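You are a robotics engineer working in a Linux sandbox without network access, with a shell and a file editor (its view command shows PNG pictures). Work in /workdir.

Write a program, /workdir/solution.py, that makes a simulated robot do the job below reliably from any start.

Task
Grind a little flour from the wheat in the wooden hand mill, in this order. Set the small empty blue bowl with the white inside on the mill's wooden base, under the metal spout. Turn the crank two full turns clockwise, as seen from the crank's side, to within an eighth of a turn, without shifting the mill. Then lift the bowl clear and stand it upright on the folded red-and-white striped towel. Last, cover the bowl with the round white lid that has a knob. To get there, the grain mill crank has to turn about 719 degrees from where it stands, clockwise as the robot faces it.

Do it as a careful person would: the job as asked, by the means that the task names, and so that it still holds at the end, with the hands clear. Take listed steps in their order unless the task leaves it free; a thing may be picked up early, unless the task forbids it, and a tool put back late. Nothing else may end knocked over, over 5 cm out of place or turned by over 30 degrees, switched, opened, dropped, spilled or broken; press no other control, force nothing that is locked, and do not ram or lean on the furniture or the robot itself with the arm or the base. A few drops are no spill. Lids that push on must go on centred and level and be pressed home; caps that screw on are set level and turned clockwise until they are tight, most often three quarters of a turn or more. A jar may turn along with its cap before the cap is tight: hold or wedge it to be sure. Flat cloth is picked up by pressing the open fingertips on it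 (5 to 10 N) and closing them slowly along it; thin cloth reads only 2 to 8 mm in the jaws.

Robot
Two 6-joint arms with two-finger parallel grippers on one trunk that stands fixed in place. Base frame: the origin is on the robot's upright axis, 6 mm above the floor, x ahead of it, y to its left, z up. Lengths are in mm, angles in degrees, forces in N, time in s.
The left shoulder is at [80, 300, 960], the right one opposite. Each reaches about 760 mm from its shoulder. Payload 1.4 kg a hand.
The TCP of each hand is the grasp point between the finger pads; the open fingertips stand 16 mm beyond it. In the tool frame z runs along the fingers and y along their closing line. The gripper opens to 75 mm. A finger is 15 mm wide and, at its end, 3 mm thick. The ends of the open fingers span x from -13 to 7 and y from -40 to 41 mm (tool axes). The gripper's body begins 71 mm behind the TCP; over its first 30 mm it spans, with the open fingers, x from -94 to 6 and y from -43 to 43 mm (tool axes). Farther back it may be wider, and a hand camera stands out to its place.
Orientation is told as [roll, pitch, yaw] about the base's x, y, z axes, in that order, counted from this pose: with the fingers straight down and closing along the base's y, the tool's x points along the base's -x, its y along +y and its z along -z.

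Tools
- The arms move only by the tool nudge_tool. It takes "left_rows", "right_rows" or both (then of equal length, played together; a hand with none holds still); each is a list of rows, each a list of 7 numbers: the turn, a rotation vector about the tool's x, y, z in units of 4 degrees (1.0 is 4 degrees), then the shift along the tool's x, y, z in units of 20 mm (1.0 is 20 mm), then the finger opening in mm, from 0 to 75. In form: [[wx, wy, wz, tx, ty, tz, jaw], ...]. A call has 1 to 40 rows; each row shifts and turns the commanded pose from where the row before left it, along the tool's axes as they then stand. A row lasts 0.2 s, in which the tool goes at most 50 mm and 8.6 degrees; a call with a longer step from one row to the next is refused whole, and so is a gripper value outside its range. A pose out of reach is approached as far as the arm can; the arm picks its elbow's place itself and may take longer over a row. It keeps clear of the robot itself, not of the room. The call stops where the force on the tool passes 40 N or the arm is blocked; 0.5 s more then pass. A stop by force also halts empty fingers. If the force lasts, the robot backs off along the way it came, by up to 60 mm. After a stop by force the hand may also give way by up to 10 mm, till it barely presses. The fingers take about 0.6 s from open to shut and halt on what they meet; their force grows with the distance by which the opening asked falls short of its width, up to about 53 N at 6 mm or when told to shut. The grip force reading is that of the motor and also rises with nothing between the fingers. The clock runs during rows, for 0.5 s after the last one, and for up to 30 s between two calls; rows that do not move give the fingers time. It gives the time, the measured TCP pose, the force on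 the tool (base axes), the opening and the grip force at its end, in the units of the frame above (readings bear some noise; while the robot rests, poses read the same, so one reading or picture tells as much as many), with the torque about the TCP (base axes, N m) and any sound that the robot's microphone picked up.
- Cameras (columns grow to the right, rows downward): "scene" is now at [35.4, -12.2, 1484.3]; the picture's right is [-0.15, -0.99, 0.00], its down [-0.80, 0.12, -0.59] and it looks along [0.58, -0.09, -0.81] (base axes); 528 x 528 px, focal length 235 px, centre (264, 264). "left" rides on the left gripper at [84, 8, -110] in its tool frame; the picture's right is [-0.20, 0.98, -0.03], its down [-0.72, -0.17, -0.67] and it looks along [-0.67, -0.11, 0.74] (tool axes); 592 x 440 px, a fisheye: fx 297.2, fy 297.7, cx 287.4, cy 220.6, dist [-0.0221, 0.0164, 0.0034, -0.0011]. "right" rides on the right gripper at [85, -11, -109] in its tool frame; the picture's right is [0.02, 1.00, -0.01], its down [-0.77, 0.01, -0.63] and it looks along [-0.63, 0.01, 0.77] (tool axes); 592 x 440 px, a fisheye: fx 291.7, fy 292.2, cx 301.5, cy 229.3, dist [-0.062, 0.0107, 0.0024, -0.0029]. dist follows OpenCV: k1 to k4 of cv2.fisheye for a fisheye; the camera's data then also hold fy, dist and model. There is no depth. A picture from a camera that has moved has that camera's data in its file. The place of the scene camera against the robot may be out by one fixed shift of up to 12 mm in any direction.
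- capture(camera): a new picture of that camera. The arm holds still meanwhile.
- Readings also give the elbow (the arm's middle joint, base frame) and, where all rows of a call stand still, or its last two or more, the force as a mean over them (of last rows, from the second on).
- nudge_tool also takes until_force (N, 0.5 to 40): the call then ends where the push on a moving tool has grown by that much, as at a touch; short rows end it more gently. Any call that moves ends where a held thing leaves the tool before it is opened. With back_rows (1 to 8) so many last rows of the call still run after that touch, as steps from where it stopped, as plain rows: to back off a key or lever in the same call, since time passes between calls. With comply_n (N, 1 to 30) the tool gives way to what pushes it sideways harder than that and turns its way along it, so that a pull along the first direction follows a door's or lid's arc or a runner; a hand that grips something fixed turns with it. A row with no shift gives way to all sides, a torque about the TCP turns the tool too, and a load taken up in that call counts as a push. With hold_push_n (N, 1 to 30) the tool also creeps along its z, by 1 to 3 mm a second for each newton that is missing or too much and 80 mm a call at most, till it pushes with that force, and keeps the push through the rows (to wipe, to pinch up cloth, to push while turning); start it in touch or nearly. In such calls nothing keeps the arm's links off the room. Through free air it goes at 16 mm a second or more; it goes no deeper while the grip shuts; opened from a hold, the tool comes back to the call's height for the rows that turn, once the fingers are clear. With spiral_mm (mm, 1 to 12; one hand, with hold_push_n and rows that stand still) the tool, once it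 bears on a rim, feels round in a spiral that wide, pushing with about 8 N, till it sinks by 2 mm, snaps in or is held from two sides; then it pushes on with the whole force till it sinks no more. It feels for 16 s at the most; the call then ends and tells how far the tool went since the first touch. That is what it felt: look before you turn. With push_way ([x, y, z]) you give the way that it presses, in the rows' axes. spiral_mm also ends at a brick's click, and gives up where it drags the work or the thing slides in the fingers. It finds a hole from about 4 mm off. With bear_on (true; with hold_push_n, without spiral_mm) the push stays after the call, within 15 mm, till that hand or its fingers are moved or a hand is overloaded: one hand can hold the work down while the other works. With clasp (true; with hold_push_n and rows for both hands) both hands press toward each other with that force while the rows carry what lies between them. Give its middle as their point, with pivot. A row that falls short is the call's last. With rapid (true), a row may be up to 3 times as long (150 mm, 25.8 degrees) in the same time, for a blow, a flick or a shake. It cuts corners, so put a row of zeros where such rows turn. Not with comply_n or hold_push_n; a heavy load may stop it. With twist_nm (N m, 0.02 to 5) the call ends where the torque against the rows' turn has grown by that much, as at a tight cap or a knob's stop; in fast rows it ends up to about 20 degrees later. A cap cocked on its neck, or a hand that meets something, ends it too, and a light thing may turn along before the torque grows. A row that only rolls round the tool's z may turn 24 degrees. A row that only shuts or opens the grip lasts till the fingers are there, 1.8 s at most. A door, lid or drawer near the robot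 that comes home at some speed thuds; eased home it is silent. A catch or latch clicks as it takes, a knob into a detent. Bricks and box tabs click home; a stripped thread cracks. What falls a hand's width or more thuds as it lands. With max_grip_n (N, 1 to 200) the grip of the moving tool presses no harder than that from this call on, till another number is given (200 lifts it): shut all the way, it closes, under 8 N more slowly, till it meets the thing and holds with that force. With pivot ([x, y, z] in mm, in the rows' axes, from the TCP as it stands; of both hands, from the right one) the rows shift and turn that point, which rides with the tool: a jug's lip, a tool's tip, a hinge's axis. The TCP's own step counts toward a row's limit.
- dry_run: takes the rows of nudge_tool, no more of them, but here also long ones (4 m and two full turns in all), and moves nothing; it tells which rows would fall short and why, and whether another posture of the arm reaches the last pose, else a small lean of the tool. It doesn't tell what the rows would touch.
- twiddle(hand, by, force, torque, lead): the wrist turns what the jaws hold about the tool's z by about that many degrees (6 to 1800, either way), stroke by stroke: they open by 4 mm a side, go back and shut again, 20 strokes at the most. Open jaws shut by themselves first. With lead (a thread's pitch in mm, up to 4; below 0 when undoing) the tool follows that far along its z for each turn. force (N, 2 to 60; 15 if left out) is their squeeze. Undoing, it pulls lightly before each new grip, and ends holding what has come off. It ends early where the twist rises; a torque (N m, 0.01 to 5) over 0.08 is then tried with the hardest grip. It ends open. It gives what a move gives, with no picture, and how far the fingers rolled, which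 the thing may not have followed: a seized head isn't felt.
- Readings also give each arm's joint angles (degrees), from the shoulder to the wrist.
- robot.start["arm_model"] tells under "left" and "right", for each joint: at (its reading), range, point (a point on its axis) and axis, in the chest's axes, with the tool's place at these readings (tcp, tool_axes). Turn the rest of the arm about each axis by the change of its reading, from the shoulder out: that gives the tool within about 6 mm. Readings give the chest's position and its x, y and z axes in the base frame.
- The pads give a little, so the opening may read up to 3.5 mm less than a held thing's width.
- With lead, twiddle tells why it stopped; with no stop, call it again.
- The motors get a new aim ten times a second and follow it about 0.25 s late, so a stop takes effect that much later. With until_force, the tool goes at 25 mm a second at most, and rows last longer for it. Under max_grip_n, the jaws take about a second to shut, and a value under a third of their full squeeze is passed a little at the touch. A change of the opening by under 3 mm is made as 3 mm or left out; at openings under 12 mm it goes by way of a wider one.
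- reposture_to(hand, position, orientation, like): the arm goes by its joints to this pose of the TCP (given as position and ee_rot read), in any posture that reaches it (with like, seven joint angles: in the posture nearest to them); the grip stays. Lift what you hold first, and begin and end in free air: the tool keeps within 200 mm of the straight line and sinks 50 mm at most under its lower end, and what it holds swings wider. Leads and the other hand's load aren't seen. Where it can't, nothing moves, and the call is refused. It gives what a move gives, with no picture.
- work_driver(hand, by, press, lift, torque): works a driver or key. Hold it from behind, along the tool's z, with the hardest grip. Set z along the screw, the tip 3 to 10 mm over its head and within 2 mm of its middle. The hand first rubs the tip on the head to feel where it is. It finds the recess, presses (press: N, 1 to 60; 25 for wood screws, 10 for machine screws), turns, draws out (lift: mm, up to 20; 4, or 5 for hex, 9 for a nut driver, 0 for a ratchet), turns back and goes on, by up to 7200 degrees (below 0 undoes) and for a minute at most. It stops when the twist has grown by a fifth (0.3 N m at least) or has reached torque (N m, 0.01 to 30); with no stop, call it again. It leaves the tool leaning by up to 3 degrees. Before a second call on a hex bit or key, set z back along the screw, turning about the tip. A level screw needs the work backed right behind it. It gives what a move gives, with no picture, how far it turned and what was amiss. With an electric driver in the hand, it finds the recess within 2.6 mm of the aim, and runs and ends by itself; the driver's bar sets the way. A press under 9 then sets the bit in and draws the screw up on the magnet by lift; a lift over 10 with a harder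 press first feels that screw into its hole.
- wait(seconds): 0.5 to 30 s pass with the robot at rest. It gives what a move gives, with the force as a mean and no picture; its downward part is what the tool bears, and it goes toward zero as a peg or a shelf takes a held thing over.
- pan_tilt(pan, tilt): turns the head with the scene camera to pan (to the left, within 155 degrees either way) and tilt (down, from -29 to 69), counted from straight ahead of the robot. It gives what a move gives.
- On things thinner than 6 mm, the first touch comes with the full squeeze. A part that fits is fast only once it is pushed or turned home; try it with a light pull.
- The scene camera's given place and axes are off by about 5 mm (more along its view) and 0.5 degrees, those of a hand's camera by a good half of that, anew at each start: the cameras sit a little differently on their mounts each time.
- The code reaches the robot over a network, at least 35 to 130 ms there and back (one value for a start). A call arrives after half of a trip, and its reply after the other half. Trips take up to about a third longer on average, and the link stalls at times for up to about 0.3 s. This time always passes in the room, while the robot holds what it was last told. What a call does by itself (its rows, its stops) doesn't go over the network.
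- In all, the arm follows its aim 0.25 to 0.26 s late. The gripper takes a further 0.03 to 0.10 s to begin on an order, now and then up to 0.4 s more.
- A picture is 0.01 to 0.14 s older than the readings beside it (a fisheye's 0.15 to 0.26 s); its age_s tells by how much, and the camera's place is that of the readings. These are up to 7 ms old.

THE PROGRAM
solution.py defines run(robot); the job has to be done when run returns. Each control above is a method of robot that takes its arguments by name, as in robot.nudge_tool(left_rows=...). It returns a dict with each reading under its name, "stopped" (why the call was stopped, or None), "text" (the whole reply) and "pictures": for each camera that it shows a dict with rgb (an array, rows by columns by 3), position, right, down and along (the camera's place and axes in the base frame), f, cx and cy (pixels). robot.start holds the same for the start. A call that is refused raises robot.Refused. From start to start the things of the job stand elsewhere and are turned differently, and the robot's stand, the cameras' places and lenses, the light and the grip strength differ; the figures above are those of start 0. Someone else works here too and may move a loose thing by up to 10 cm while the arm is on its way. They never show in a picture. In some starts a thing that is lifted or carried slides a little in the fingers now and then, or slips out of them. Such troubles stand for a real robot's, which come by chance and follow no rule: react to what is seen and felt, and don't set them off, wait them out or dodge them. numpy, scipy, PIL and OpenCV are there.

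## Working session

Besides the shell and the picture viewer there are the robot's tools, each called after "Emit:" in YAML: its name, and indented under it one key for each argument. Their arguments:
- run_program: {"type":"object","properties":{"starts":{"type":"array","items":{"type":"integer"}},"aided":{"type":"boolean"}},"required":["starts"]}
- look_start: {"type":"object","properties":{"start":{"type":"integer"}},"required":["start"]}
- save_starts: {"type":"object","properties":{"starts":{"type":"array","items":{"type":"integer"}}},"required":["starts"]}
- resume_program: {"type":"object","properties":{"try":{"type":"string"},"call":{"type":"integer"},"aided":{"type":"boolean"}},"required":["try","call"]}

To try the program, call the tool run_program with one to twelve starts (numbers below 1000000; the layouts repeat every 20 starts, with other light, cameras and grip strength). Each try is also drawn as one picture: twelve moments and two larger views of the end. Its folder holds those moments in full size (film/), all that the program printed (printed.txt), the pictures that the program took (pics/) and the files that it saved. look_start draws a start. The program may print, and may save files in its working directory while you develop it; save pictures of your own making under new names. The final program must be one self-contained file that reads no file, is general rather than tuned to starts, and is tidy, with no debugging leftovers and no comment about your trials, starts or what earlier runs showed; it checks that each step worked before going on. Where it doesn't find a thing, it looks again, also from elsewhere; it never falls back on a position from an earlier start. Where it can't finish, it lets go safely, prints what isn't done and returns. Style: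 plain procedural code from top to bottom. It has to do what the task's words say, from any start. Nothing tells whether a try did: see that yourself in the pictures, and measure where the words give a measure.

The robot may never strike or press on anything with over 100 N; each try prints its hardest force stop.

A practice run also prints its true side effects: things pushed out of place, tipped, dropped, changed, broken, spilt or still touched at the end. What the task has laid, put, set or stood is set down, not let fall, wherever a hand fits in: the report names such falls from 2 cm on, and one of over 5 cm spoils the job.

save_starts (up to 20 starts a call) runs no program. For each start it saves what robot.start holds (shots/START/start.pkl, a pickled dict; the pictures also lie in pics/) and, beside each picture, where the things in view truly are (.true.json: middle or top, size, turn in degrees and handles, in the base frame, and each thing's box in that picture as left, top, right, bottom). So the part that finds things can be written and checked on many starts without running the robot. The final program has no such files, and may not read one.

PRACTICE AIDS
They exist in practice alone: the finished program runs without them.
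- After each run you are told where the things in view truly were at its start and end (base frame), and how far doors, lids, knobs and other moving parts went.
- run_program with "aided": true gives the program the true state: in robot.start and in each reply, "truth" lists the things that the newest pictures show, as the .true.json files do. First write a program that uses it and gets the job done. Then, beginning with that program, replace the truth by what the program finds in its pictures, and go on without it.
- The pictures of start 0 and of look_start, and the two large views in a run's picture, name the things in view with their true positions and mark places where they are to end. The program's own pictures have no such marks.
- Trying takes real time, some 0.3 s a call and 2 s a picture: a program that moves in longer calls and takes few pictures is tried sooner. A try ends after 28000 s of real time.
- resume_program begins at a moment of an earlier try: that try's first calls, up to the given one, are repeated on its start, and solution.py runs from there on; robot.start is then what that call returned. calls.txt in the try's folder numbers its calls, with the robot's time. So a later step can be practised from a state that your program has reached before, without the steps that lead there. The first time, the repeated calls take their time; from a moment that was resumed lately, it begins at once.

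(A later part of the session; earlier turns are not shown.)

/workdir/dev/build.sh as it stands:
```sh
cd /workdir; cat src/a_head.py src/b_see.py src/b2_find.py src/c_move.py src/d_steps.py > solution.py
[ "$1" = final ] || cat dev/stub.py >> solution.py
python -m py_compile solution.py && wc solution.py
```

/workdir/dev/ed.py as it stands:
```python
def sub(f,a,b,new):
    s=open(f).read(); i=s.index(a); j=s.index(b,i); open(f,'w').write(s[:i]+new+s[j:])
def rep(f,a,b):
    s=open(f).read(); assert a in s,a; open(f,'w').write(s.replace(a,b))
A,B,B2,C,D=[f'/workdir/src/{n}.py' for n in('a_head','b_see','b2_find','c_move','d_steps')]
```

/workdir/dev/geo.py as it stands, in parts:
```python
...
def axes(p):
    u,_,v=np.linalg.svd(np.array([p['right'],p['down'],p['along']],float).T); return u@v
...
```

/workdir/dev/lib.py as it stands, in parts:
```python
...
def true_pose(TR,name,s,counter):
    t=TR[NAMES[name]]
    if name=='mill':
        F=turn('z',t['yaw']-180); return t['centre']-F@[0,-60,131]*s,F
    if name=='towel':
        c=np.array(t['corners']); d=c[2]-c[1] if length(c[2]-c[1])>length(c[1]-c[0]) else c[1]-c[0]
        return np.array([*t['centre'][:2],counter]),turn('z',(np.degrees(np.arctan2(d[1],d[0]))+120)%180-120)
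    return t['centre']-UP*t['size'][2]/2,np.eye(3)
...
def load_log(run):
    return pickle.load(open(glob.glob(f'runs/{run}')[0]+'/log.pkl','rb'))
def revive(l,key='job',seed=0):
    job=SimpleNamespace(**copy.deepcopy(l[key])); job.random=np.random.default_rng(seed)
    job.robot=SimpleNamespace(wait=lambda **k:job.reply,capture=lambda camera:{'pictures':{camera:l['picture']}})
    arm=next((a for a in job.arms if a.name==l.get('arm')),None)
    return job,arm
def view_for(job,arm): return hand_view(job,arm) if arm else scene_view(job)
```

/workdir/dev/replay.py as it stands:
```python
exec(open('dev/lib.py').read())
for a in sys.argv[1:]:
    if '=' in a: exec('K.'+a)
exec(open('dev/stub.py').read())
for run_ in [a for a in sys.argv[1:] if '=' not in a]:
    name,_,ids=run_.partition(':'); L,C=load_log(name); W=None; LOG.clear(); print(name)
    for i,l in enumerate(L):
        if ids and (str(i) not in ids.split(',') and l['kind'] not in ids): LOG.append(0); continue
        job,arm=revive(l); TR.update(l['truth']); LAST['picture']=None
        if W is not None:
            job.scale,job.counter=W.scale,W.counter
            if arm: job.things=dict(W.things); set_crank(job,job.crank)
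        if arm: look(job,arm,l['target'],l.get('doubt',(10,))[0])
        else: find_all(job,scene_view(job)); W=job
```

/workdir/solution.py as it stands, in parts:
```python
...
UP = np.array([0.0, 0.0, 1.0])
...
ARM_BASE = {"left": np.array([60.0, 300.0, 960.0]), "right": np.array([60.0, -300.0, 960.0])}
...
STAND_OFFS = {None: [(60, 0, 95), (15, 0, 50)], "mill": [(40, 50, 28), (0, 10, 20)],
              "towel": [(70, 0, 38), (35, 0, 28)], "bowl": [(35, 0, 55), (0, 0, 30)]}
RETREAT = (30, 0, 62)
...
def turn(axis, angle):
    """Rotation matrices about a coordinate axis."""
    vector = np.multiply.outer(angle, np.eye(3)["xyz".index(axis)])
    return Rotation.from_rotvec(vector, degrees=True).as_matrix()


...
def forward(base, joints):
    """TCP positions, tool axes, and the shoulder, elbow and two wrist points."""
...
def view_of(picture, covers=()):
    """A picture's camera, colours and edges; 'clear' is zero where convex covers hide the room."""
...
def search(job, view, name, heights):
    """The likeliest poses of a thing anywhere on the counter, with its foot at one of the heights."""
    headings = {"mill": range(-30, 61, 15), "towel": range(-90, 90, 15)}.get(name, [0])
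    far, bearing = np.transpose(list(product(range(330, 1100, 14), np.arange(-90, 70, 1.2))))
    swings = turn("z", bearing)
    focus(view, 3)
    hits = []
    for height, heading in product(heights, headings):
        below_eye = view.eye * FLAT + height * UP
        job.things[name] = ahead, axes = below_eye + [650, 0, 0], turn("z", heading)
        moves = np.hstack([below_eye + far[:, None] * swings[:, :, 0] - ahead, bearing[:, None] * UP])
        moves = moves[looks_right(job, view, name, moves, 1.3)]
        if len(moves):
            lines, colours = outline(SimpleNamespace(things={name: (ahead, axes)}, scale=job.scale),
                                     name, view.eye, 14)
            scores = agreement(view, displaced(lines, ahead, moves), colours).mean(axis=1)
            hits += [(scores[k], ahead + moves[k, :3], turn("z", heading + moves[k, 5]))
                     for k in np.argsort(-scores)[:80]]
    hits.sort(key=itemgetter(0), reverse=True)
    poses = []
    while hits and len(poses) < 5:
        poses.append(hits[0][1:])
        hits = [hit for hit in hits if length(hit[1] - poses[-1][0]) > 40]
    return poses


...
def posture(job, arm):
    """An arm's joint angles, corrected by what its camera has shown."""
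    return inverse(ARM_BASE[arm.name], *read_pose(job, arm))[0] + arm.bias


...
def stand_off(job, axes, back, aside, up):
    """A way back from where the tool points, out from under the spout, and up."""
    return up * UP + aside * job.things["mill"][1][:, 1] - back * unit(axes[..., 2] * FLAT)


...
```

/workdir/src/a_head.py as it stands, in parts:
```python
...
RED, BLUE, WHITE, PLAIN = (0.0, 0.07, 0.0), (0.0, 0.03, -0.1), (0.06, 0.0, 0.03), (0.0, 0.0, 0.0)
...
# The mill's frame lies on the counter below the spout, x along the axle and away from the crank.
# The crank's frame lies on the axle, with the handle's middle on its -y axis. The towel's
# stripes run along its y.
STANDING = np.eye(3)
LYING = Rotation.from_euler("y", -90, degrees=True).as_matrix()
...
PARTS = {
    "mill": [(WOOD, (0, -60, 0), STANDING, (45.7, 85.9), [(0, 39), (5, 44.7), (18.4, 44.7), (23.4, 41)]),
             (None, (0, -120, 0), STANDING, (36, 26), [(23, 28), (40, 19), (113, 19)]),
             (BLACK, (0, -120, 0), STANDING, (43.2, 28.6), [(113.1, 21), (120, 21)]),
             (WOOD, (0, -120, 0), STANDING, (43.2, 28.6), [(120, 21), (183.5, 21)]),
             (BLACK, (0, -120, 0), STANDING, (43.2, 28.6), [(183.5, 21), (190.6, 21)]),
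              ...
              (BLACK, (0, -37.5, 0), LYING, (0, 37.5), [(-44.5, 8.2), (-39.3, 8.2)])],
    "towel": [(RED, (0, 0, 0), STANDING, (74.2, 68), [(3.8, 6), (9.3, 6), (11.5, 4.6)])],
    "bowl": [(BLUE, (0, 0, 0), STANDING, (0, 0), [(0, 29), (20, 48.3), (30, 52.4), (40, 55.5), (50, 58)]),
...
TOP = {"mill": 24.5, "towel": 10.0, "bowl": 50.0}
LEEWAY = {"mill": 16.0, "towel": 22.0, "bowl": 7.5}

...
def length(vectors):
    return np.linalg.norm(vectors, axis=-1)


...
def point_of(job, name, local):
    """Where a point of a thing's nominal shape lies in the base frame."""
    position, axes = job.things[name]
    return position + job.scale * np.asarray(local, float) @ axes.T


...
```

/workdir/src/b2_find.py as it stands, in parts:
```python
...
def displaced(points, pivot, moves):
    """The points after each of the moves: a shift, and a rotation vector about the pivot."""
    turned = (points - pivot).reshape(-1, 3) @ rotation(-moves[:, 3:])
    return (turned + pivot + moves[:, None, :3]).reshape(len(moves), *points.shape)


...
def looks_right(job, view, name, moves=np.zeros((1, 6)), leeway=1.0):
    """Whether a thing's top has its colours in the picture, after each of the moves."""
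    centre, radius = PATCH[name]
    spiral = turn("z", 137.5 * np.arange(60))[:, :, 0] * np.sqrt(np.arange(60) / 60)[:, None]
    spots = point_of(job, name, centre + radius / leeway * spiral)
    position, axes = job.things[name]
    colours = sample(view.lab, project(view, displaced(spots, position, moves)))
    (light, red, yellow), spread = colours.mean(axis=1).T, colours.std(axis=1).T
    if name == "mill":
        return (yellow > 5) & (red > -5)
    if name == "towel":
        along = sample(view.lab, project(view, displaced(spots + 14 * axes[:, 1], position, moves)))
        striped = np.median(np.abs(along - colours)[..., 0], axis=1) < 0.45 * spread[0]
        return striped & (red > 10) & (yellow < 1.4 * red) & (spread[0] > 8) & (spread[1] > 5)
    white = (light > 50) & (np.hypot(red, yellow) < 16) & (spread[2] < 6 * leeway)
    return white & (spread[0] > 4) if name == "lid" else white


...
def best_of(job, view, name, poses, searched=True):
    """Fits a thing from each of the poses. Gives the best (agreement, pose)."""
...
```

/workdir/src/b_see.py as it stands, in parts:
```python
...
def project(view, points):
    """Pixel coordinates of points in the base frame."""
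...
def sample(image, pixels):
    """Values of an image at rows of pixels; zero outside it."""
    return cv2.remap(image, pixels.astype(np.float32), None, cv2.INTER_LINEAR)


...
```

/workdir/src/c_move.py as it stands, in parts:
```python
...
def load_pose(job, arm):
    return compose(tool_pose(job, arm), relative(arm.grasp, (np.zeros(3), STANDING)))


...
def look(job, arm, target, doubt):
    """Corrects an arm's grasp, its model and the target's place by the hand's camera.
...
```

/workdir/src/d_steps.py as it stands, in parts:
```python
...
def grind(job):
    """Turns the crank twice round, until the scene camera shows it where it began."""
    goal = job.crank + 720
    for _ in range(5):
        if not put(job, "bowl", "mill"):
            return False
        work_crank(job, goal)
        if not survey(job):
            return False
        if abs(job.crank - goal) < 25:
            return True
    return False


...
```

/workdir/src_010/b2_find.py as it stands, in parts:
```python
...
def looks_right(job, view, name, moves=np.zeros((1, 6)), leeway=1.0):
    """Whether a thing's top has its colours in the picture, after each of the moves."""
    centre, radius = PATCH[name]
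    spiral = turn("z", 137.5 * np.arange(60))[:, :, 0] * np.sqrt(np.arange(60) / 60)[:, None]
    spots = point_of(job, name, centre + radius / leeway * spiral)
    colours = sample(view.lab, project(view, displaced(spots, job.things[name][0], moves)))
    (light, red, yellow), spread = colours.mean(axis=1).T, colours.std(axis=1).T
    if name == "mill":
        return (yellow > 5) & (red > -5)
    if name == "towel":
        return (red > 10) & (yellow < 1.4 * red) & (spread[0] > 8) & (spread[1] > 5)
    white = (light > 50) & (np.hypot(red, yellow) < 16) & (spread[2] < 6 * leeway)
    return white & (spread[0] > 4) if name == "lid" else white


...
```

View /workdir/dev/t.jpg

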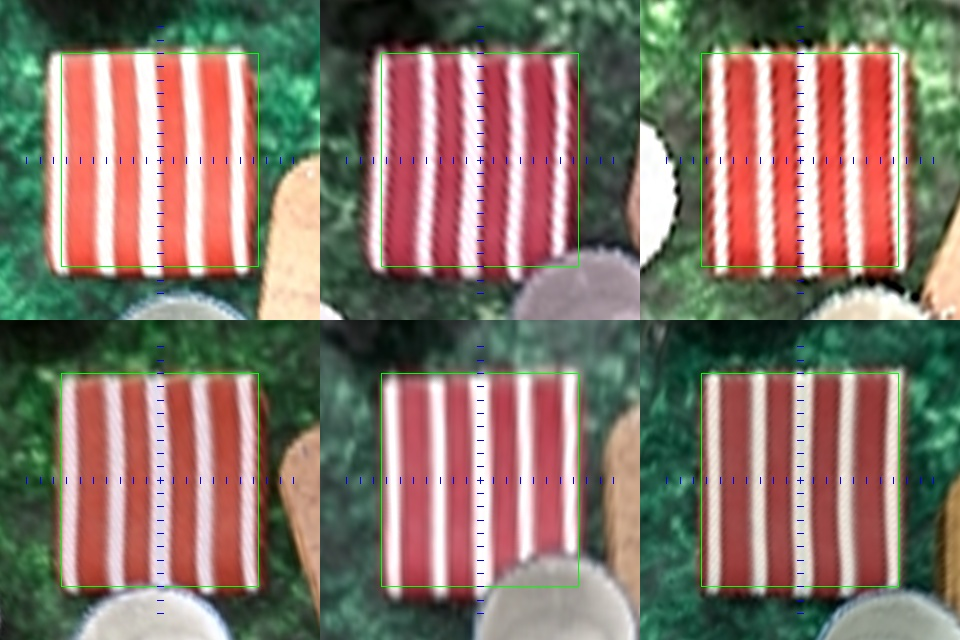

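```bash
cd /workdir && cat > /tmp/e.py <<'E'
exec(open('dev/ed.py').read())
rep(B2,'''        along = sample(view.lab, project(view, displaced(spots + 14 * axes[:, 1], position, moves)))
        striped = np.median(np.abs(along - colours)[..., 0], axis=1) < 0.45 * spread[0]
        return striped & ''','        return ')
rep(B2,'''    position, axes = job.things[name]
    colours = sample(view.lab, project(view, displaced(spots, position, moves)))''','''    colours = sample(view.lab, project(view, displaced(spots, job.things[name][0], moves)))''')
rep(A," The towel's\n# stripes run along its y.\n","\n")
E
python /tmp/e.py; cat > dev/tow.py <<'E'
exec(open('dev/lib.py').read())
runs=[r.split('/')[1] for r in sorted(glob.glob('runs/01[02]_*'))]
D=[]
for r in runs:
    L,C=load_log(r); i=next(i for i,l in enumerate(L) if l.get('target')=='towel'); j=next(k for k in range(i,99) if L[k]['kind']=='scene'); D.append((L[0],L[j-1],L[j]))
for a in sys.argv[1:]:
    core,prof=eval(a); PARTS['towel']=[(RED,(0,0,0),STANDING,core,prof)]; E=[]
    for l0,l1,l2 in D:
        job,_=revive(l0,'after'); v=view_for(job,None); q0,P=best_of(job,v,'towel',[job.things['towel']],False)
        job,arm=revive(l1,'after'); job.things['towel']=P; look(job,arm,'towel',6); T=l1['truth']
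        tp=lambda n:true_pose(T,n,job.scale,true_pose(l0['truth'],'bowl',1,0)[0][2])[0]
        e1=load_pose(job,arm)[0]-job.things['towel'][0]-(tp('bowl')-tp('towel'))
        job,_=revive(l2,'after'); v=view_for(job,None); q2,P=best_of(job,v,'towel',[P],False); T=l2['truth']
        e2=job.things['bowl'][0]-P[0]-(tp('bowl')-tp('towel'))
        E.append([q0*10,q2*10,*e1@P[1],*e2@P[1]])
    E=np.array(E); print(a,'\n mean',E.mean(0),'\n std ',E.std(0),'\n max ',np.abs(E).max(0),'min q',E[:,:2].min(0),flush=True)
E
python dev/tow.py "(74.2,68),[(3.8,6),(9.3,6),(11.5,4.6)]" "(79,74),[(3,6),(8,6),(12,3)]" > /tmp/a.txt & python dev/tow.py "(77,72),[(3,6),(8,6),(12,3)]" "(81,76),[(1,6),(6,6),(14,1)]"; wait; cat /tmp/a.txt
```

```text
(77,72),[(3,6),(8,6),(12,3)] 
 mean [13.2 12.6 -3.4 -0.2  1.4  1.9  1.1 -1.4] 
 std  [0.8 1.  2.2 1.4 1.2 3.3 2.1 2.4] 
 max  [14.9 14.2  8.4  3.   2.9  7.9  5.2  5.5] min q [11.4 10.6]
(81,76),[(1,6),(6,6),(14,1)] 
 mean [ 11.4  11.1 -12.    1.3   4.1  -2.6   0.8  -1.4] 
 std  [1.  1.2 7.  4.2 1.9 3.3 1.8 2.4] 
 max  [12.8 13.3 22.   8.7  7.   8.1  3.3  5.5] min q [9.7 9.2]
(74.2,68),[(3.8,6),(9.3,6),(11.5,4.6)] 
 mean [12.5 11.9 -1.1  0.9  1.7  4.8  2.3 -1.4] 
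 std  [0.7 0.9 5.6 6.  3.3 3.5 4.8 2.4] 
 max  [13.6 13.3 12.2 11.7  6.1 11.6 10.8  5.5] min q [11.2 10.2]
(79,74),[(3,6),(8,6),(12,3)] 
 mean [12.7 12.2 -7.5  0.8  3.   0.5  1.  -1.4] 
 std  [0.9 1.1 2.2 2.6 1.1 3.2 1.8 2.4] 
 max  [14.4 14.4 12.6  5.5  4.7  6.   4.8  5.5] min q [10.9 10.1]
```

```bash
cd /workdir && cat > /tmp/e.py <<'E'
exec(open('dev/ed.py').read())
rep(A,'(74.2, 68), [(3.8, 6), (9.3, 6), (11.5, 4.6)]','(76.5, 71.5), [(3, 6), (8, 6), (12, 3)]')
rep(A,'"towel": 22.0','"towel": 24.0')
rep(D,'''    goal = job.crank + 720
''','''    goal, place = job.crank + 720, job.things["mill"][0]
''')
rep(D,'''        if abs(job.crank - goal) < 25:
''','''        if length(job.things["mill"][0] - place) > 10:
            print("Not as asked: the mill has shifted.")
        if abs(job.crank - goal) < 25:
''')
E
python /tmp/e.py; awk 'length>100 {print FILENAME":"FNR": "$0}' src/*.py; python -m pyflakes --version 2>&1 | head -1
```

```text
src/a_head.py:47:     "mill": [(WOOD, (0, -60, 0), STANDING, (45.7, 85.9), [(0, 39), (5, 44.7), (18.4, 44.7), (23.4, 41)]),
src/a_head.py:56:     "crank": [(BROWN, (0, -75, 0), LYING, (0, 0), [(-37, 6.6), (-14, 12.2), (4, 13), (18, 12.6), (28, 7.4)]),
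src/a_head.py:59:     "bowl": [(BLUE, (0, 0, 0), STANDING, (0, 0), [(0, 29), (20, 48.3), (30, 52.4), (40, 55.5), (50, 58)]),
src/a_head.py:81: # The grips: opening beforehand, force, the widths that tell of a hold, and places in the tool frame.
src/b2_find.py:122:     """The likeliest poses of a thing anywhere on the counter, with its foot at one of the heights."""
src/b2_find.py:131:         moves = np.hstack([below_eye + far[:, None] * swings[:, :, 0] - ahead, bearing[:, None] * UP])
src/b_see.py:77:     view = view_of(picture, [position + part @ axes.T for part in (finger, finger * [1, -1, 1], body)])
src/c_move.py:104:     positions, axes, _ = forward(ARM_BASE[arm.name], np.vstack([posture(job, arm), path]) - arm.bias)
src/c_move.py:137:     """Makes up for the way by which friction leaves the hand off a position; it may lie low by sag."""
src/d_steps.py:37:         ways = [stand_off(job, axes[able], *way) for way in [(0, 0, 0), RETREAT, *STAND_OFFS[support]]]
src/d_steps.py:39:             [awkwardness(job, arm, positions[able] + way, axes[able], name) for way in ways], axis=0)
python3.13: No module named pyflakes
```

```bash
cd /workdir && cat > /tmp/e.py <<'E'
exec(open('dev/ed.py').read())
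rep(A,'(45.7, 85.9), [(0, 39)','(45.7, 85.9),\n              [(0, 39)')
rep(A,'(0, 0), [(-37, 6.6)','(0, 0),\n               [(-37, 6.6)')
rep(A,'(0, 0), [(0, 29)','(0, 0),\n              [(0, 29)')
rep(A,'force, the widths that tell of a hold, and places in the tool frame.','force, widths that tell of a hold, places in the tool frame.')
rep(B2,'anywhere on the counter, with its foot at one of the heights.','anywhere on the counter, its foot at one of the heights.')
rep(B2,'''        moves = np.hstack([below_eye + far[:, None] * swings[:, :, 0] - ahead, bearing[:, None] * UP])
''','''        moves = np.hstack([below_eye + places - ahead, bearing[:, None] * UP])
''')
rep(B2,'    swings = turn("z", bearing)\n','    places = far[:, None] * turn("z", bearing)[:, :, 0]\n')
rep(B,'''    view = view_of(picture, [position + part @ axes.T for part in (finger, finger * [1, -1, 1], body)])
''','''    covers = [position + part @ axes.T for part in (finger, finger * [1, -1, 1], body)]
    view = view_of(picture, covers)
''')
rep(C,'''    positions, axes, _ = forward(ARM_BASE[arm.name], np.vstack([posture(job, arm), path]) - arm.bias)
''','''    as_read = np.vstack([posture(job, arm), path]) - arm.bias
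    positions, axes, _ = forward(ARM_BASE[arm.name], as_read)
''')
rep(C,'Makes up for the way by which friction leaves the hand off a position; it may lie low by sag.','Makes up for how far friction leaves the hand off a position. It may lie low by sag.')
rep(D,'''        ways = [stand_off(job, axes[able], *way) for way in [(0, 0, 0), RETREAT, *STAND_OFFS[support]]]
''','''        stops = [positions[able] + stand_off(job, axes[able], *way)
                 for way in [(0, 0, 0), RETREAT, *STAND_OFFS[support]]]
''')
rep(D,'positions[able] + way, axes[able], name) for way in ways]','stop, axes[able], name) for stop in stops]')
import re
for f in (A,B,B2,C,D):
    s=open(f).read().strip('\n'); s=re.sub(r'\n{4,}','\n\n\n',s); open(f,'w').write(s+('\n' if f==D else '\n\n\n'))
E
python /tmp/e.py; python dev/fake.py 19 && python dev/replay.py 012_start52:0,21 | cut -c1-200; sh dev/build.sh final; awk 'length>100' solution.py; sed -n '/^# -* picking up/,$p' solution.py
```

```text
19 r c1 tilt 59 tip 0 gap 24 elb 51 spot 0| crank r c2 (60, 0) | r c7 tilt 65 tip 3 gap 8 elb 39 spot 27| l c12 tilt 55 tip 12 gap 27 elb 54 spot 27| The flour is ground, and the bowl stands covered on the towel.
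    calls 98 t 244 slack -1 cpu 10
012_start52
[0@0] scene True s 1.030 crank -0/0.6 0.76 bowl 1.21 [ 7. -2.  1.] lid 1.53 [11.  3.  2.] towel 1.38 [14. -2.  1.] mill 0.89 [ 8. -5.  5.] 37 20.7s
[21@0] scene True s 1.030 crank 710/709.2 0.72 bowl 1.26 [17.  1. -2.] lid 1.53 [11.  3.  2.] towel 1.36 [11. -3.  1.] mill 0.94 [12. -6.  1.] 9 2.8s
 1048  6403 49262 solution.py
# ---------------------------------------------------------------- picking up and setting down

def holds(job, arm, name):
    low, high = GRIP_WIDTH[name]
    return low < job.reply[arm.name + "_width"] < high


def approach(job, arm, name, support=None):
    """Nears a thing, or brings it near its support, looking again and again.

    Gives the tool pose at which to grip it or let it go; None if something is amiss.
    """
    axes = None
    for stage in range(5):
        foot = place_on(job, support) if support else job.things[name][0]
        cost, (position, axes) = reach_for(job, arm, name, arm.grasp, foot, support, axes)
        if cost >= 2000:
            return None
        hover = position + stand_off(job, axes, *STAND_OFFS[support][stage > 0])
        if stage == 4 or stage > 1 and length(hover - tool_pose(job, arm)[0]) < 9:
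            return position, axes
        if not travel(job, arm, inverse(arm.base, hover, axes)):
            return None
        trim(job, arm, hover, 5 if stage else 10)
        if not look(job, arm, support or name, 6 if stage else 15):
            return None


def grip(job, arm, name, position, axes):
    """Comes down on a thing and shuts the fingers on it."""
    above = position + 32 * UP
    if not (glide(job, arm, above, axes) and trim(job, arm, above, 5)
            and glide(job, arm, position, axes, 5) and trim(job, arm, position, 2.5, 6)):
        return False
    set_jaw(job, arm, 0, SQUEEZE[name])
    return holds(job, arm, name)


def lower(job, arm, position, axes):
    """Lowers a load that should rest with the tool at about this pose, until it does rest:
    the hand then sinks no more, or the wrist gives way."""
    glide(job, arm, position + 20 * UP, axes, 5)
    pressed, free_lean = 0, lean_of(tool_pose(job, arm)[1])
    for _ in range(14):
        before = tool_pose(job, arm)[0]
        if not shift(job, arm, 0.7 * (position - before) * FLAT - 5 * UP, 3):
            return
        after, after_axes = tool_pose(job, arm)
        height, sunk = (after - position)[2], (before - after)[2]
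        pressed = pressed + 5 - sunk if sunk < 2.5 else 0
        bent = pressed > 0 and height < 6 and free_lean - lean_of(after_axes) > 1.6
        if bent or pressed > np.clip(7 + 2 * height, 3, 20):
            break
    shift(job, arm, 6 * UP)


def transfer(job, name, support):
    """Picks a thing up and sets it on a support, or else back where it stood."""
    _, arm, arm.grasp = plan_transfer(job, name, place_on(job, support), support)
    arm.jaw = OPENING[name]
    origin = approach(job, arm, name)
    if origin is None:
        return
    if grip(job, arm, name, *origin):
        arm.load, origin, model = name, tool_pose(job, arm), (arm.base, arm.bias)
        arm.grasp = relative((job.things[name][0], origin[1] @ arm.grasp[1].T), origin)
        lifted = origin[0] + 22 * UP
        goal = (shift(job, arm, 22 * UP, 6) and trim(job, arm, lifted, 5) and holds(job, arm, name)
                and approach(job, arm, name, support))
        if not goal:
            job.reply = job.robot.wait(seconds=1)
        if not goal and holds(job, arm, name):
            goal, (arm.base, arm.bias) = origin, model
            travel(job, arm, inverse(arm.base, lifted, origin[1]))
        if holds(job, arm, name):
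            lower(job, arm, *goal)
        job.things[name] = load_pose(job, arm)[0], STANDING
    arm.load = None
    set_jaw(job, arm, OPENING[name])
    shift(job, arm, stand_off(job, tool_pose(job, arm)[1], *RETREAT))


def survey(job):
    """Folds the arms away and finds all the things with the scene camera."""
    for attempt, glance in enumerate((0, 15, -15, 0)):
        if attempt:
            job.reply = job.robot.pan_tilt(pan=job.pan + glance, tilt=job.tilt)
        sights = [position for position, _ in job.things.values()]
        if len(sights) < len(PARTS):
            sights += list(turn("z", job.pan + np.arange(-20, 31, 10)) @ [680, 0, job.counter])
        for arm in sorted(job.arms, key=lambda arm: -length(tool_pose(job, arm)[0] - arm.base)):
            park(job, arm, np.array(sights), 2 * attempt)
        if find_all(job, scene_view(job), 1 - 0.1 * attempt):
            return True
    return False


def stands_on(job, name, support, extra=0):
    off = length((job.things[name][0] - place_on(job, support)) * FLAT)
    return off < LEEWAY[support] + extra


def put(job, name, support):
    """Sets a thing on a support until the scene camera shows it standing there."""
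    for extra in (4, 0, 2, 4, 4):
        if stands_on(job, name, support, extra):
            return True
        if support == "towel":
            choose_towel_spot(job)
        if support == "bowl" and not put(job, "bowl", "towel"):
            return False
        transfer(job, name, support)
        if not survey(job):
            return False
    return stands_on(job, name, support, 4)


# ---------------------------------------------------------------- grinding

def stroke_poses(job, style, start, end):
    """Tool poses that hold the crank's handle and roll with it from one angle to another."""
    tilt, roll = style
    angles = np.linspace(start, end, int(abs(end - start) / 5) + 2)
    frames = job.things["mill"][1] @ turn("x", angles)
    axes = frames @ turn("x", roll - (start + end) / 2) @ turn("y", -tilt) @ FINGERS_DOWN
    handles = job.things["crank"][0] - CRANK_RADIUS * job.scale * frames[:, :, 1]
    return handles - axes @ HANDLE_IN_HAND, axes


def plan_crank(job):
    """The (cost, arm, style) that best suits strokes all round the crank's circle."""
    back = -70 * job.things["mill"][1][:, 0]
    plans = []
    for arm, style in product(job.arms, product(range(45, 81, 5), range(-30, 31, 15))):
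        strokes = [stroke_poses(job, style, start, start + 90)
                   for start in job.crank + np.arange(0, 360, 90)]
        strokes += [(positions[[0, -1]] + back, axes[[0, -1]]) for positions, axes in strokes[::3]]
        cost = awkwardness(job, arm, *map(np.concatenate, zip(*strokes)), "crank").max()
        plans.append((cost + ((style[0] - 62) / 10) ** 2, arm, style))
    return min(plans, key=itemgetter(0))


def stroke(job, arm, style, end):
    """Grips the crank's handle, turns it on to an angle and lets go."""
    positions, axes = stroke_poses(job, style, job.crank, end)
    if not glide(job, arm, positions[0], axes[0], 12):
        return False
    look(job, arm, "crank", 7)
    positions, axes = stroke_poses(job, style, job.crank, end)
    if not trim(job, arm, positions[0], 2.5):
        return False
    set_jaw(job, arm, 0, SQUEEZE["crank"])
    turned = False
    if holds(job, arm, "crank"):
        start, start_axes = tool_pose(job, arm)
        path = inverse(arm.base, positions - positions[0] + start, axes @ axes[0].T @ start_axes)
        turned = play(job, arm, path[1:]) and holds(job, arm, "crank")
        position, axes = tool_pose(job, arm)
        set_crank(job, crank_angle(job, position + axes @ HANDLE_IN_HAND))
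    set_jaw(job, arm, OPENING["crank"])
    return turned


def work_crank(job, goal):
    """Turns the crank toward an angle in strokes of about a quarter of a turn."""
    _, arm, style = plan_crank(job)
    arm.jaw = OPENING["crank"]
    axle = job.things["mill"][1][:, 0]
    ends = np.linspace(job.crank, goal, int(abs(goal - job.crank) / 95) + 2)[1:]
    for back, doubt in ((115, 15), (65, 6)):
        positions, axes = stroke_poses(job, style, job.crank, ends[0])
        if not (travel(job, arm, inverse(arm.base, positions[0] - back * axle, axes[0]))
                and look(job, arm, "crank", doubt)):
            return
    find(job, scene_view(job), "bowl", 1)
    if not stands_on(job, "bowl", "mill", 10):
        return
    for end in ends:
        if not stroke(job, arm, style, end):
            break
    shift(job, arm, -70 * axle)


def grind(job):
    """Turns the crank twice round, until the scene camera shows it where it began."""
    goal, place = job.crank + 720, job.things["mill"][0]
    for _ in range(5):
        if not put(job, "bowl", "mill"):
            return False
        work_crank(job, goal)
        if not survey(job):
            return False
        if length(job.things["mill"][0] - place) > 10:
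            print("Not as asked: the mill has shifted.")
        if abs(job.crank - goal) < 25:
            return True
    return False


# ---------------------------------------------------------------- the job

def run(robot):
    pan, tilt = robot.start["head pan, tilt"]
    pictures = robot.start["pictures"]
    job = SimpleNamespace(
        robot=robot, reply=robot.start, random=np.random.default_rng(0), pan=pan, tilt=tilt,
        eye=np.array(pictures["scene"]["position"]), things={}, crank=0.0, scale=1.0,
        counter=FLOOR + COUNTER_HEIGHT, spots=dict.fromkeys(TOP, (0, 0)),
        arms=[SimpleNamespace(name=name, base=base, bias=np.zeros(6), jaw=75.0,
                              load=None, grasp=None) for name, base in ARM_BASE.items()])
    for arm in job.arms:
        position, axes = read_pose(job, arm)
        arm.lens = (pictures[arm.name]["position"] - position) @ axes

    raise_hands(job)
    if not survey(job):
        print("Not done: nothing was begun, as not all of mill, bowl, towel and lid were found.")
    elif not put(job, "bowl", "mill"):
        print("Not done: setting the bowl under the spout, and all that follows it.")
    elif not grind(job):
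        print("Not done: the two turns of the crank, standing the bowl on the towel, covering it.")
    elif not put(job, "bowl", "towel"):
        print("Not done: standing the bowl on the towel, and covering it.")
    elif not put(job, "lid", "bowl"):
        print("Not done: covering the bowl.")
    else:
        print("The flour is ground, and the bowl stands covered on the towel.")
```

Emit:
run_program:
  starts: [115,116,117,119,107,109]

```text
start 115: the program ran to its end; ended at 367 s after 176 calls; force stops 0; side effects: none; picture: runs/013_start115/film.png
truly, at the start (base frame, mm): prep bowl middle [460.0, -236.0, 1009.0], turned 72.0 degrees; grain mill's tray top [580.0, -370.0, 1008.0], turned 177.0 degrees; grain mill crank middle [460.0, -546.0, 1142.0], turned to 0.6 degrees (shut 0.0, open 360.0); folded tea towel middle [659.0, -196.0, 990.0]; cereal dispenser lid middle [492.0, -81.0, 1006.0], turned 64.0 degrees; grain mill middle [576.0, -434.0, 1123.0], turned 177.0 degrees; spatula middle [548.0, 186.0, 783.0], turned -7.0 degrees; spatula middle [539.0, 116.0, 783.0], turned -6.0 degrees; pastry brush middle [518.0, 54.0, 784.0], turned -8.0 degrees; whisk middle [542.0, -16.0, 804.0], turned -7.0 degrees
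truly, at the end (base frame, mm): prep bowl middle [651.0, -196.0, 1020.0], turned 72.0 degrees; grain mill's tray top [580.0, -370.0, 1008.0], turned 177.0 degrees; grain mill crank middle [460.0, -546.0, 1146.0], turned to 716.7 degrees (shut 0.0, open 360.0); folded tea towel middle [659.0, -196.0, 990.0]; cereal dispenser lid middle [648.0, -197.0, 1071.0], turned 45.0 degrees; grain mill middle [576.0, -434.0, 1123.0], turned 177.0 degrees
truly, parts that move: grain mill crank turns from 0 (shut) to 360 (open) degrees: 0.6 at the start, 0.2 to 716.7 on the way, 716.7 at the end; baking tool drawer slides from 0 (shut) to 434 (open) mm: 86.2 at the start, 86.2 to 86.2 on the way, 86.2 at the end; rolling pin drawer slides from 0 (shut) to 434 (open) mm: 0 at the start, 0 to 0 on the way, 0 at the end
The flour is ground, and the bowl stands covered on the towel.

start 116: the program ran to its end; ended at 360 s after 173 calls; force stops 0; side effects: none; picture: runs/013_start116/film.png
truly, at the start (base frame, mm): prep bowl middle [560.0, -300.0, 889.0], turned 61.0 degrees; grain mill crank middle [406.0, -523.0, 1006.0], turned to 0.6 degrees (shut 0.0, open 360.0); folded tea towel middle [719.0, -356.0, 872.0]; cereal dispenser lid middle [662.0, -182.0, 885.0], turned 35.0 degrees; grain mill middle [544.0, -490.0, 989.0], turned 146.0 degrees; rolling pin drawer middle [424.0, -646.0, 701.0], slid to 0.0 (shut 0.0, open 383.0)
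truly, at the end (base frame, mm): prep bowl middle [729.0, -358.0, 898.0], turned 84.0 degrees; grain mill's tray top [576.0, -443.0, 888.0], turned 146.0 degrees; grain mill crank middle [406.0, -523.0, 1011.0], turned to 713.9 degrees (shut 0.0, open 360.0); folded tea towel middle [719.0, -356.0, 871.0]; cereal dispenser lid middle [725.0, -359.0, 943.0], turned 17.0 degrees; grain mill middle [544.0, -490.0, 989.0], turned 146.0 degrees
truly, parts that move: grain mill crank turns from 0 (shut) to 360 (open) degrees: 0.6 at the start, 0.1 to 713.9 on the way, 713.9 at the end; rolling pin drawer slides from 0 (shut) to 383 (open) mm: 0 at the start, 0 to 0 on the way, 0 at the end; baking tool drawer slides from 0 (shut) to 383 (open) mm: 0 at the start, 0 to 0 on the way, 0 at the end; thermometer button slides from 0 (shut) to 3 (open) mm: -0 at the start, -0 to -0 on the way, -0 at the end
The flour is ground, and the bowl stands covered on the towel.

start 117: the program ran to its end; ended at 380 s after 180 calls; force stops 0; side effects: none; picture: runs/013_start117/film.png
truly, at the start (base frame, mm): prep bowl middle [572.0, 165.0, 893.0], turned 78.0 degrees; grain mill's tray top [699.0, 70.0, 892.0], turned 171.0 degrees; grain mill crank middle [578.0, -77.0, 1011.0], turned to 0.6 degrees (shut 0.0, open 360.0); folded tea towel middle [728.0, 234.0, 876.0]; cereal dispenser lid middle [573.0, 318.0, 889.0], turned 105.0 degrees; rolling pin middle [538.0, -41.0, 708.0], turned -85.0 degrees; rolling pin drawer middle [670.0, -176.0, 703.0], slid to 56.1 (shut 0.0, open 388.0); baking tool drawer middle [673.0, 496.0, 704.0], slid to 0.0 (shut 0.0, open 388.0); grain mill middle [690.0, 13.0, 994.0], turned 171.0 degrees; cutting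 board middle [681.0, 27.0, 691.0], turned -86.0 degrees; probe thermometer middle [805.0, -296.0, 877.0], turned 143.0 degrees
truly, at the end (base frame, mm): prep bowl middle [737.0, 235.0, 902.0], turned 79.0 degrees; grain mill's tray top [699.0, 70.0, 892.0], turned 171.0 degrees; grain mill crank middle [578.0, -77.0, 1017.0], turned to 712.8 degrees (shut 0.0, open 360.0); folded tea towel middle [729.0, 234.0, 875.0]; cereal dispenser lid middle [739.0, 233.0, 948.0], turned 102.0 degrees
truly, parts that move: grain mill crank turns from 0 (shut) to 360 (open) degrees: 0.6 at the start, 0.6 to 712.8 on the way, 712.8 at the end; rolling pin drawer slides from 0 (shut) to 388 (open) mm: 56.1 at the start, 56.1 to 56.1 on the way, 56.1 at the end; baking tool drawer slides from 0 (shut) to 388 (open) mm: 0 at the start, 0 to 0 on the way, 0 at the end; thermometer button slides from 0 (shut) to 3 (open) mm: -0 at the start, -0 to -0 on the way, -0 at the end
The flour is ground, and the bowl stands covered on the towel.

start 119: the program ran to its end; ended at 387 s after 177 calls; force stops 0; side effects: none; picture: runs/013_start119/film.png
truly, at the start (base frame, mm): prep bowl middle [509.0, 61.0, 1015.0], turned 79.0 degrees; grain mill's tray top [660.0, -106.0, 1014.0], turned -174.0 degrees; grain mill crank middle [572.0, -300.0, 1147.0], turned to 0.6 degrees (shut 0.0, open 360.0); folded tea towel middle [682.0, 82.0, 996.0]; cereal dispenser lid middle [523.0, 305.0, 1011.0], turned -9.0 degrees; rolling pin drawer middle [655.0, -466.0, 802.0], slid to 0.0 (shut 0.0, open 435.0); grain mill middle [667.0, -170.0, 1128.0], turned -174.0 degrees
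truly, at the end (base frame, mm): prep bowl middle [677.0, 80.0, 1026.0], turned 91.0 degrees; grain mill's tray top [660.0, -106.0, 1014.0], turned -174.0 degrees; grain mill crank middle [572.0, -300.0, 1152.0], turned to 715.4 degrees (shut 0.0, open 360.0); folded tea towel middle [682.0, 82.0, 995.0]; cereal dispenser lid middle [671.0, 82.0, 1077.0], turned -29.0 degrees; baking tool drawer middle [587.0, 283.0, 803.0], slid to 0.0 (shut 0.0, open 435.0); grain mill middle [667.0, -170.0, 1128.0], turned -174.0 degrees
truly, parts that move: grain mill crank turns from 0 (shut) to 360 (open) degrees: 0.6 at the start, 0.6 to 715.4 on the way, 715.4 at the end; rolling pin drawer slides from 0 (shut) to 435 (open) mm: 0 at the start, 0 to 0 on the way, 0 at the end; baking tool drawer slides from 0 (shut) to 435 (open) mm: 0 at the start, 0 to 0 on the way, 0 at the end
The flour is ground, and the bowl stands covered on the towel.

start 107: the program ran to its end; ended at 368 s after 175 calls; force stops 0; side effects: none; picture: runs/013_start107/film.png
truly, at the start (base frame, mm): prep bowl middle [564.0, -61.0, 875.0], turned 78.0 degrees; grain mill's tray top [664.0, -181.0, 874.0], turned 160.0 degrees; grain mill crank middle [519.0, -297.0, 990.0], turned to 0.7 degrees (shut 0.0, open 360.0); folded tea towel middle [714.0, -10.0, 859.0]; cereal dispenser lid middle [586.0, 164.0, 872.0], turned -112.0 degrees; grain mill middle [644.0, -234.0, 974.0], turned 160.0 degrees; spatula middle [654.0, 298.0, 678.0], turned -4.0 degrees; spatula middle [650.0, 237.0, 678.0], turned -4.0 degrees; pastry brush middle [634.0, 183.0, 680.0], turned -5.0 degrees; whisk middle [657.0, 123.0, 698.0], turned -5.0 degrees; baking tool drawer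 middle [662.0, 124.0, 692.0], slid to 27.7 (shut 0.0, open 377.0); juice glass middle [770.0, 166.0, 892.0], turned 79.0 degrees; wooden spoon middle [655.0, 66.0, 678.0], turned -4.0 degrees; rolling pin drawer middle [636.0, -527.0, 690.0], slid to 0.0 (shut 0.0, open 377.0)
truly, at the end (base frame, mm): prep bowl middle [708.0, -3.0, 885.0], turned 75.0 degrees; grain mill's tray top [664.0, -181.0, 874.0], turned 160.0 degrees; grain mill crank middle [519.0, -297.0, 987.0], turned to 724.6 degrees (shut 0.0, open 360.0); folded tea towel middle [714.0, -10.0, 858.0]; cereal dispenser lid middle [704.0, -3.0, 929.0], turned -121.0 degrees; grain mill middle [644.0, -234.0, 974.0], turned 160.0 degrees
truly, parts that move: grain mill crank turns from 0 (shut) to 360 (open) degrees: 0.7 at the start, 0.7 to 724.6 on the way, 724.6 at the end; baking tool drawer slides from 0 (shut) to 377 (open) mm: 27.7 at the start, 27.7 to 27.7 on the way, 27.7 at the end; rolling pin drawer slides from 0 (shut) to 377 (open) mm: 0 at the start, 0 to 0 on the way, 0 at the end
The flour is ground, and the bowl stands covered on the towel.

start 109: the program ran to its end; ended at 370 s after 182 calls; force stops 0; side effects: none; picture: runs/013_start109/film.png
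truly, at the start (base frame, mm): prep bowl middle [563.0, 216.0, 943.0], turned 71.0 degrees; grain mill's tray top [664.0, 99.0, 942.0], turned -176.0 degrees; grain mill crank middle [574.0, -78.0, 1066.0], turned to 0.6 degrees (shut 0.0, open 360.0); folded tea towel middle [733.0, 277.0, 925.0]; cereal dispenser lid middle [584.0, 481.0, 939.0], turned -40.0 degrees; baking tool drawer middle [695.0, 435.0, 746.0], slid to 0.0 (shut 0.0, open 405.0); rolling pin drawer middle [657.0, -264.0, 744.0], slid to 0.0 (shut 0.0, open 405.0); thermometer button middle [685.0, -436.0, 935.0], slid to -0.0 (shut 0.0, open 3.0); juice glass middle [772.0, 464.0, 959.0], turned 83.0 degrees; probe thermometer middle [759.0, -395.0, 926.0], turned 29.0 degrees; grain mill middle [668.0, 39.0, 1049.0], turned -176.0 degrees
truly, at the end (base frame, mm): prep bowl middle [724.0, 280.0, 953.0], turned 90.0 degrees; grain mill's tray top [664.0, 99.0, 942.0], turned -176.0 degrees; grain mill crank middle [574.0, -78.0, 1067.0], turned to 719.5 degrees (shut 0.0, open 360.0); folded tea towel middle [733.0, 276.0, 924.0]; cereal dispenser lid middle [720.0, 283.0, 1000.0], turned -59.0 degrees
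truly, parts that move: grain mill crank turns from 0 (shut) to 360 (open) degrees: 0.6 at the start, 0.6 to 719.5 on the way, 719.5 at the end; baking tool drawer slides from 0 (shut) to 405 (open) mm: 0 at the start, 0 to 0 on the way, 0 at the end; rolling pin drawer slides from 0 (shut) to 405 (open) mm: 0 at the start, 0 to 0 on the way, 0 at the end; thermometer button slides from 0 (shut) to 3 (open) mm: -0 at the start, -0 to -0 on the way, -0 at the end
The flour is ground, and the bowl stands covered on the towel.
```

View /workdir/runs/013_start119/film.png

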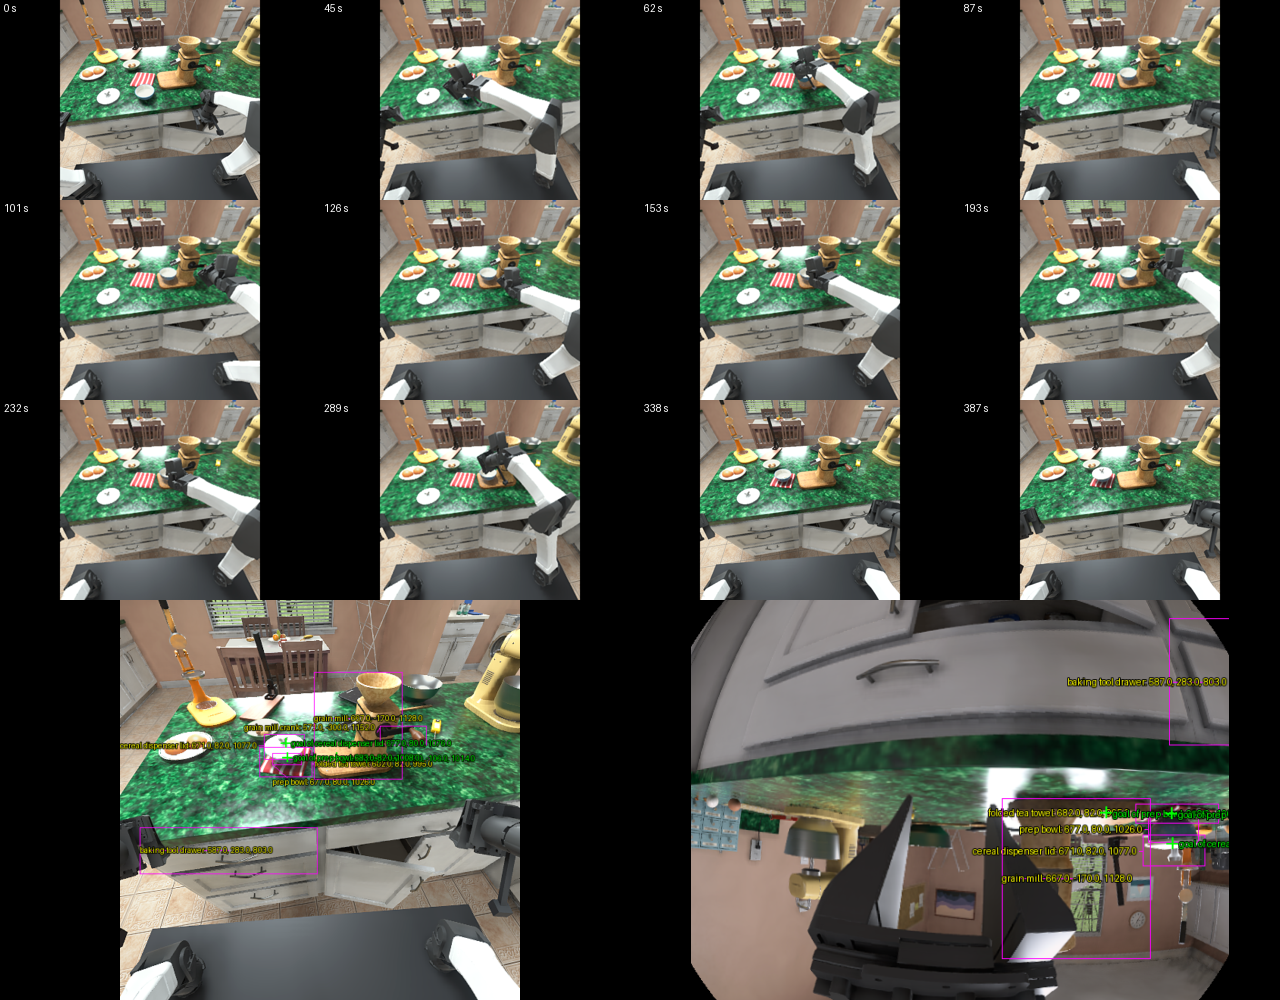

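```bash
cd /workdir && cp solution.py solution_013.py; ls runs/013_start119 runs/013_start119/film; ls runs/013_start119/pics | tr '\n' ' ' | cut -c1-900; cat runs/013_*/printed.txt
```

```text
runs/013_start119:
calls.txt
film
film.png
pics
printed.txt
solution.py

runs/013_start119/film:
00_0s.png
01_45s.png
02_62s.png
03_87s.png
04_101s.png
05_126s.png
06_153s.png
07_193s.png
08_232s.png
09_289s.png
10_338s.png
11_387s.png
000_left.json 000_left.png 000_right.json 000_right.png 000_scene.json 000_scene.png 006_scene.json 006_scene.png 010_right.json 010_right.png 014_right.json 014_right.png 030_right.json 030_right.png 034_right.json 034_right.png 048_scene.json 048_scene.png 052_right.json 052_right.png 056_right.json 056_right.png 057_scene.json 057_scene.png 060_right.json 060_right.png 072_right.json 072_right.png 083_right.json 083_right.png 094_right.json 094_right.png 104_right.json 104_right.png 115_right.json 115_right.png 125_right.json 125_right.png 135_right.json 135_right.png 144_scene.json 144_scene.png 148_right.json 148_right.png 151_right.json 151_right.png 164_right.json 164_right.png 167_right.json 167_right.png 179_scene.json 179_scene.png 182_left.json 182_left.png 186_left.json 186_left.png 195_left.json 195_left.png 198_left.json 198_left.png 209_scene.json 209_scene.png 
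The flour is ground, and the bowl stands covered on the towel.
The flour is ground, and the bowl stands covered on the towel.
The flour is ground, and the bowl stands covered on the towel.
The flour is ground, and the bowl stands covered on the towel.
The flour is ground, and the bowl stands covered on the towel.
The flour is ground, and the bowl stands covered on the towel.
```

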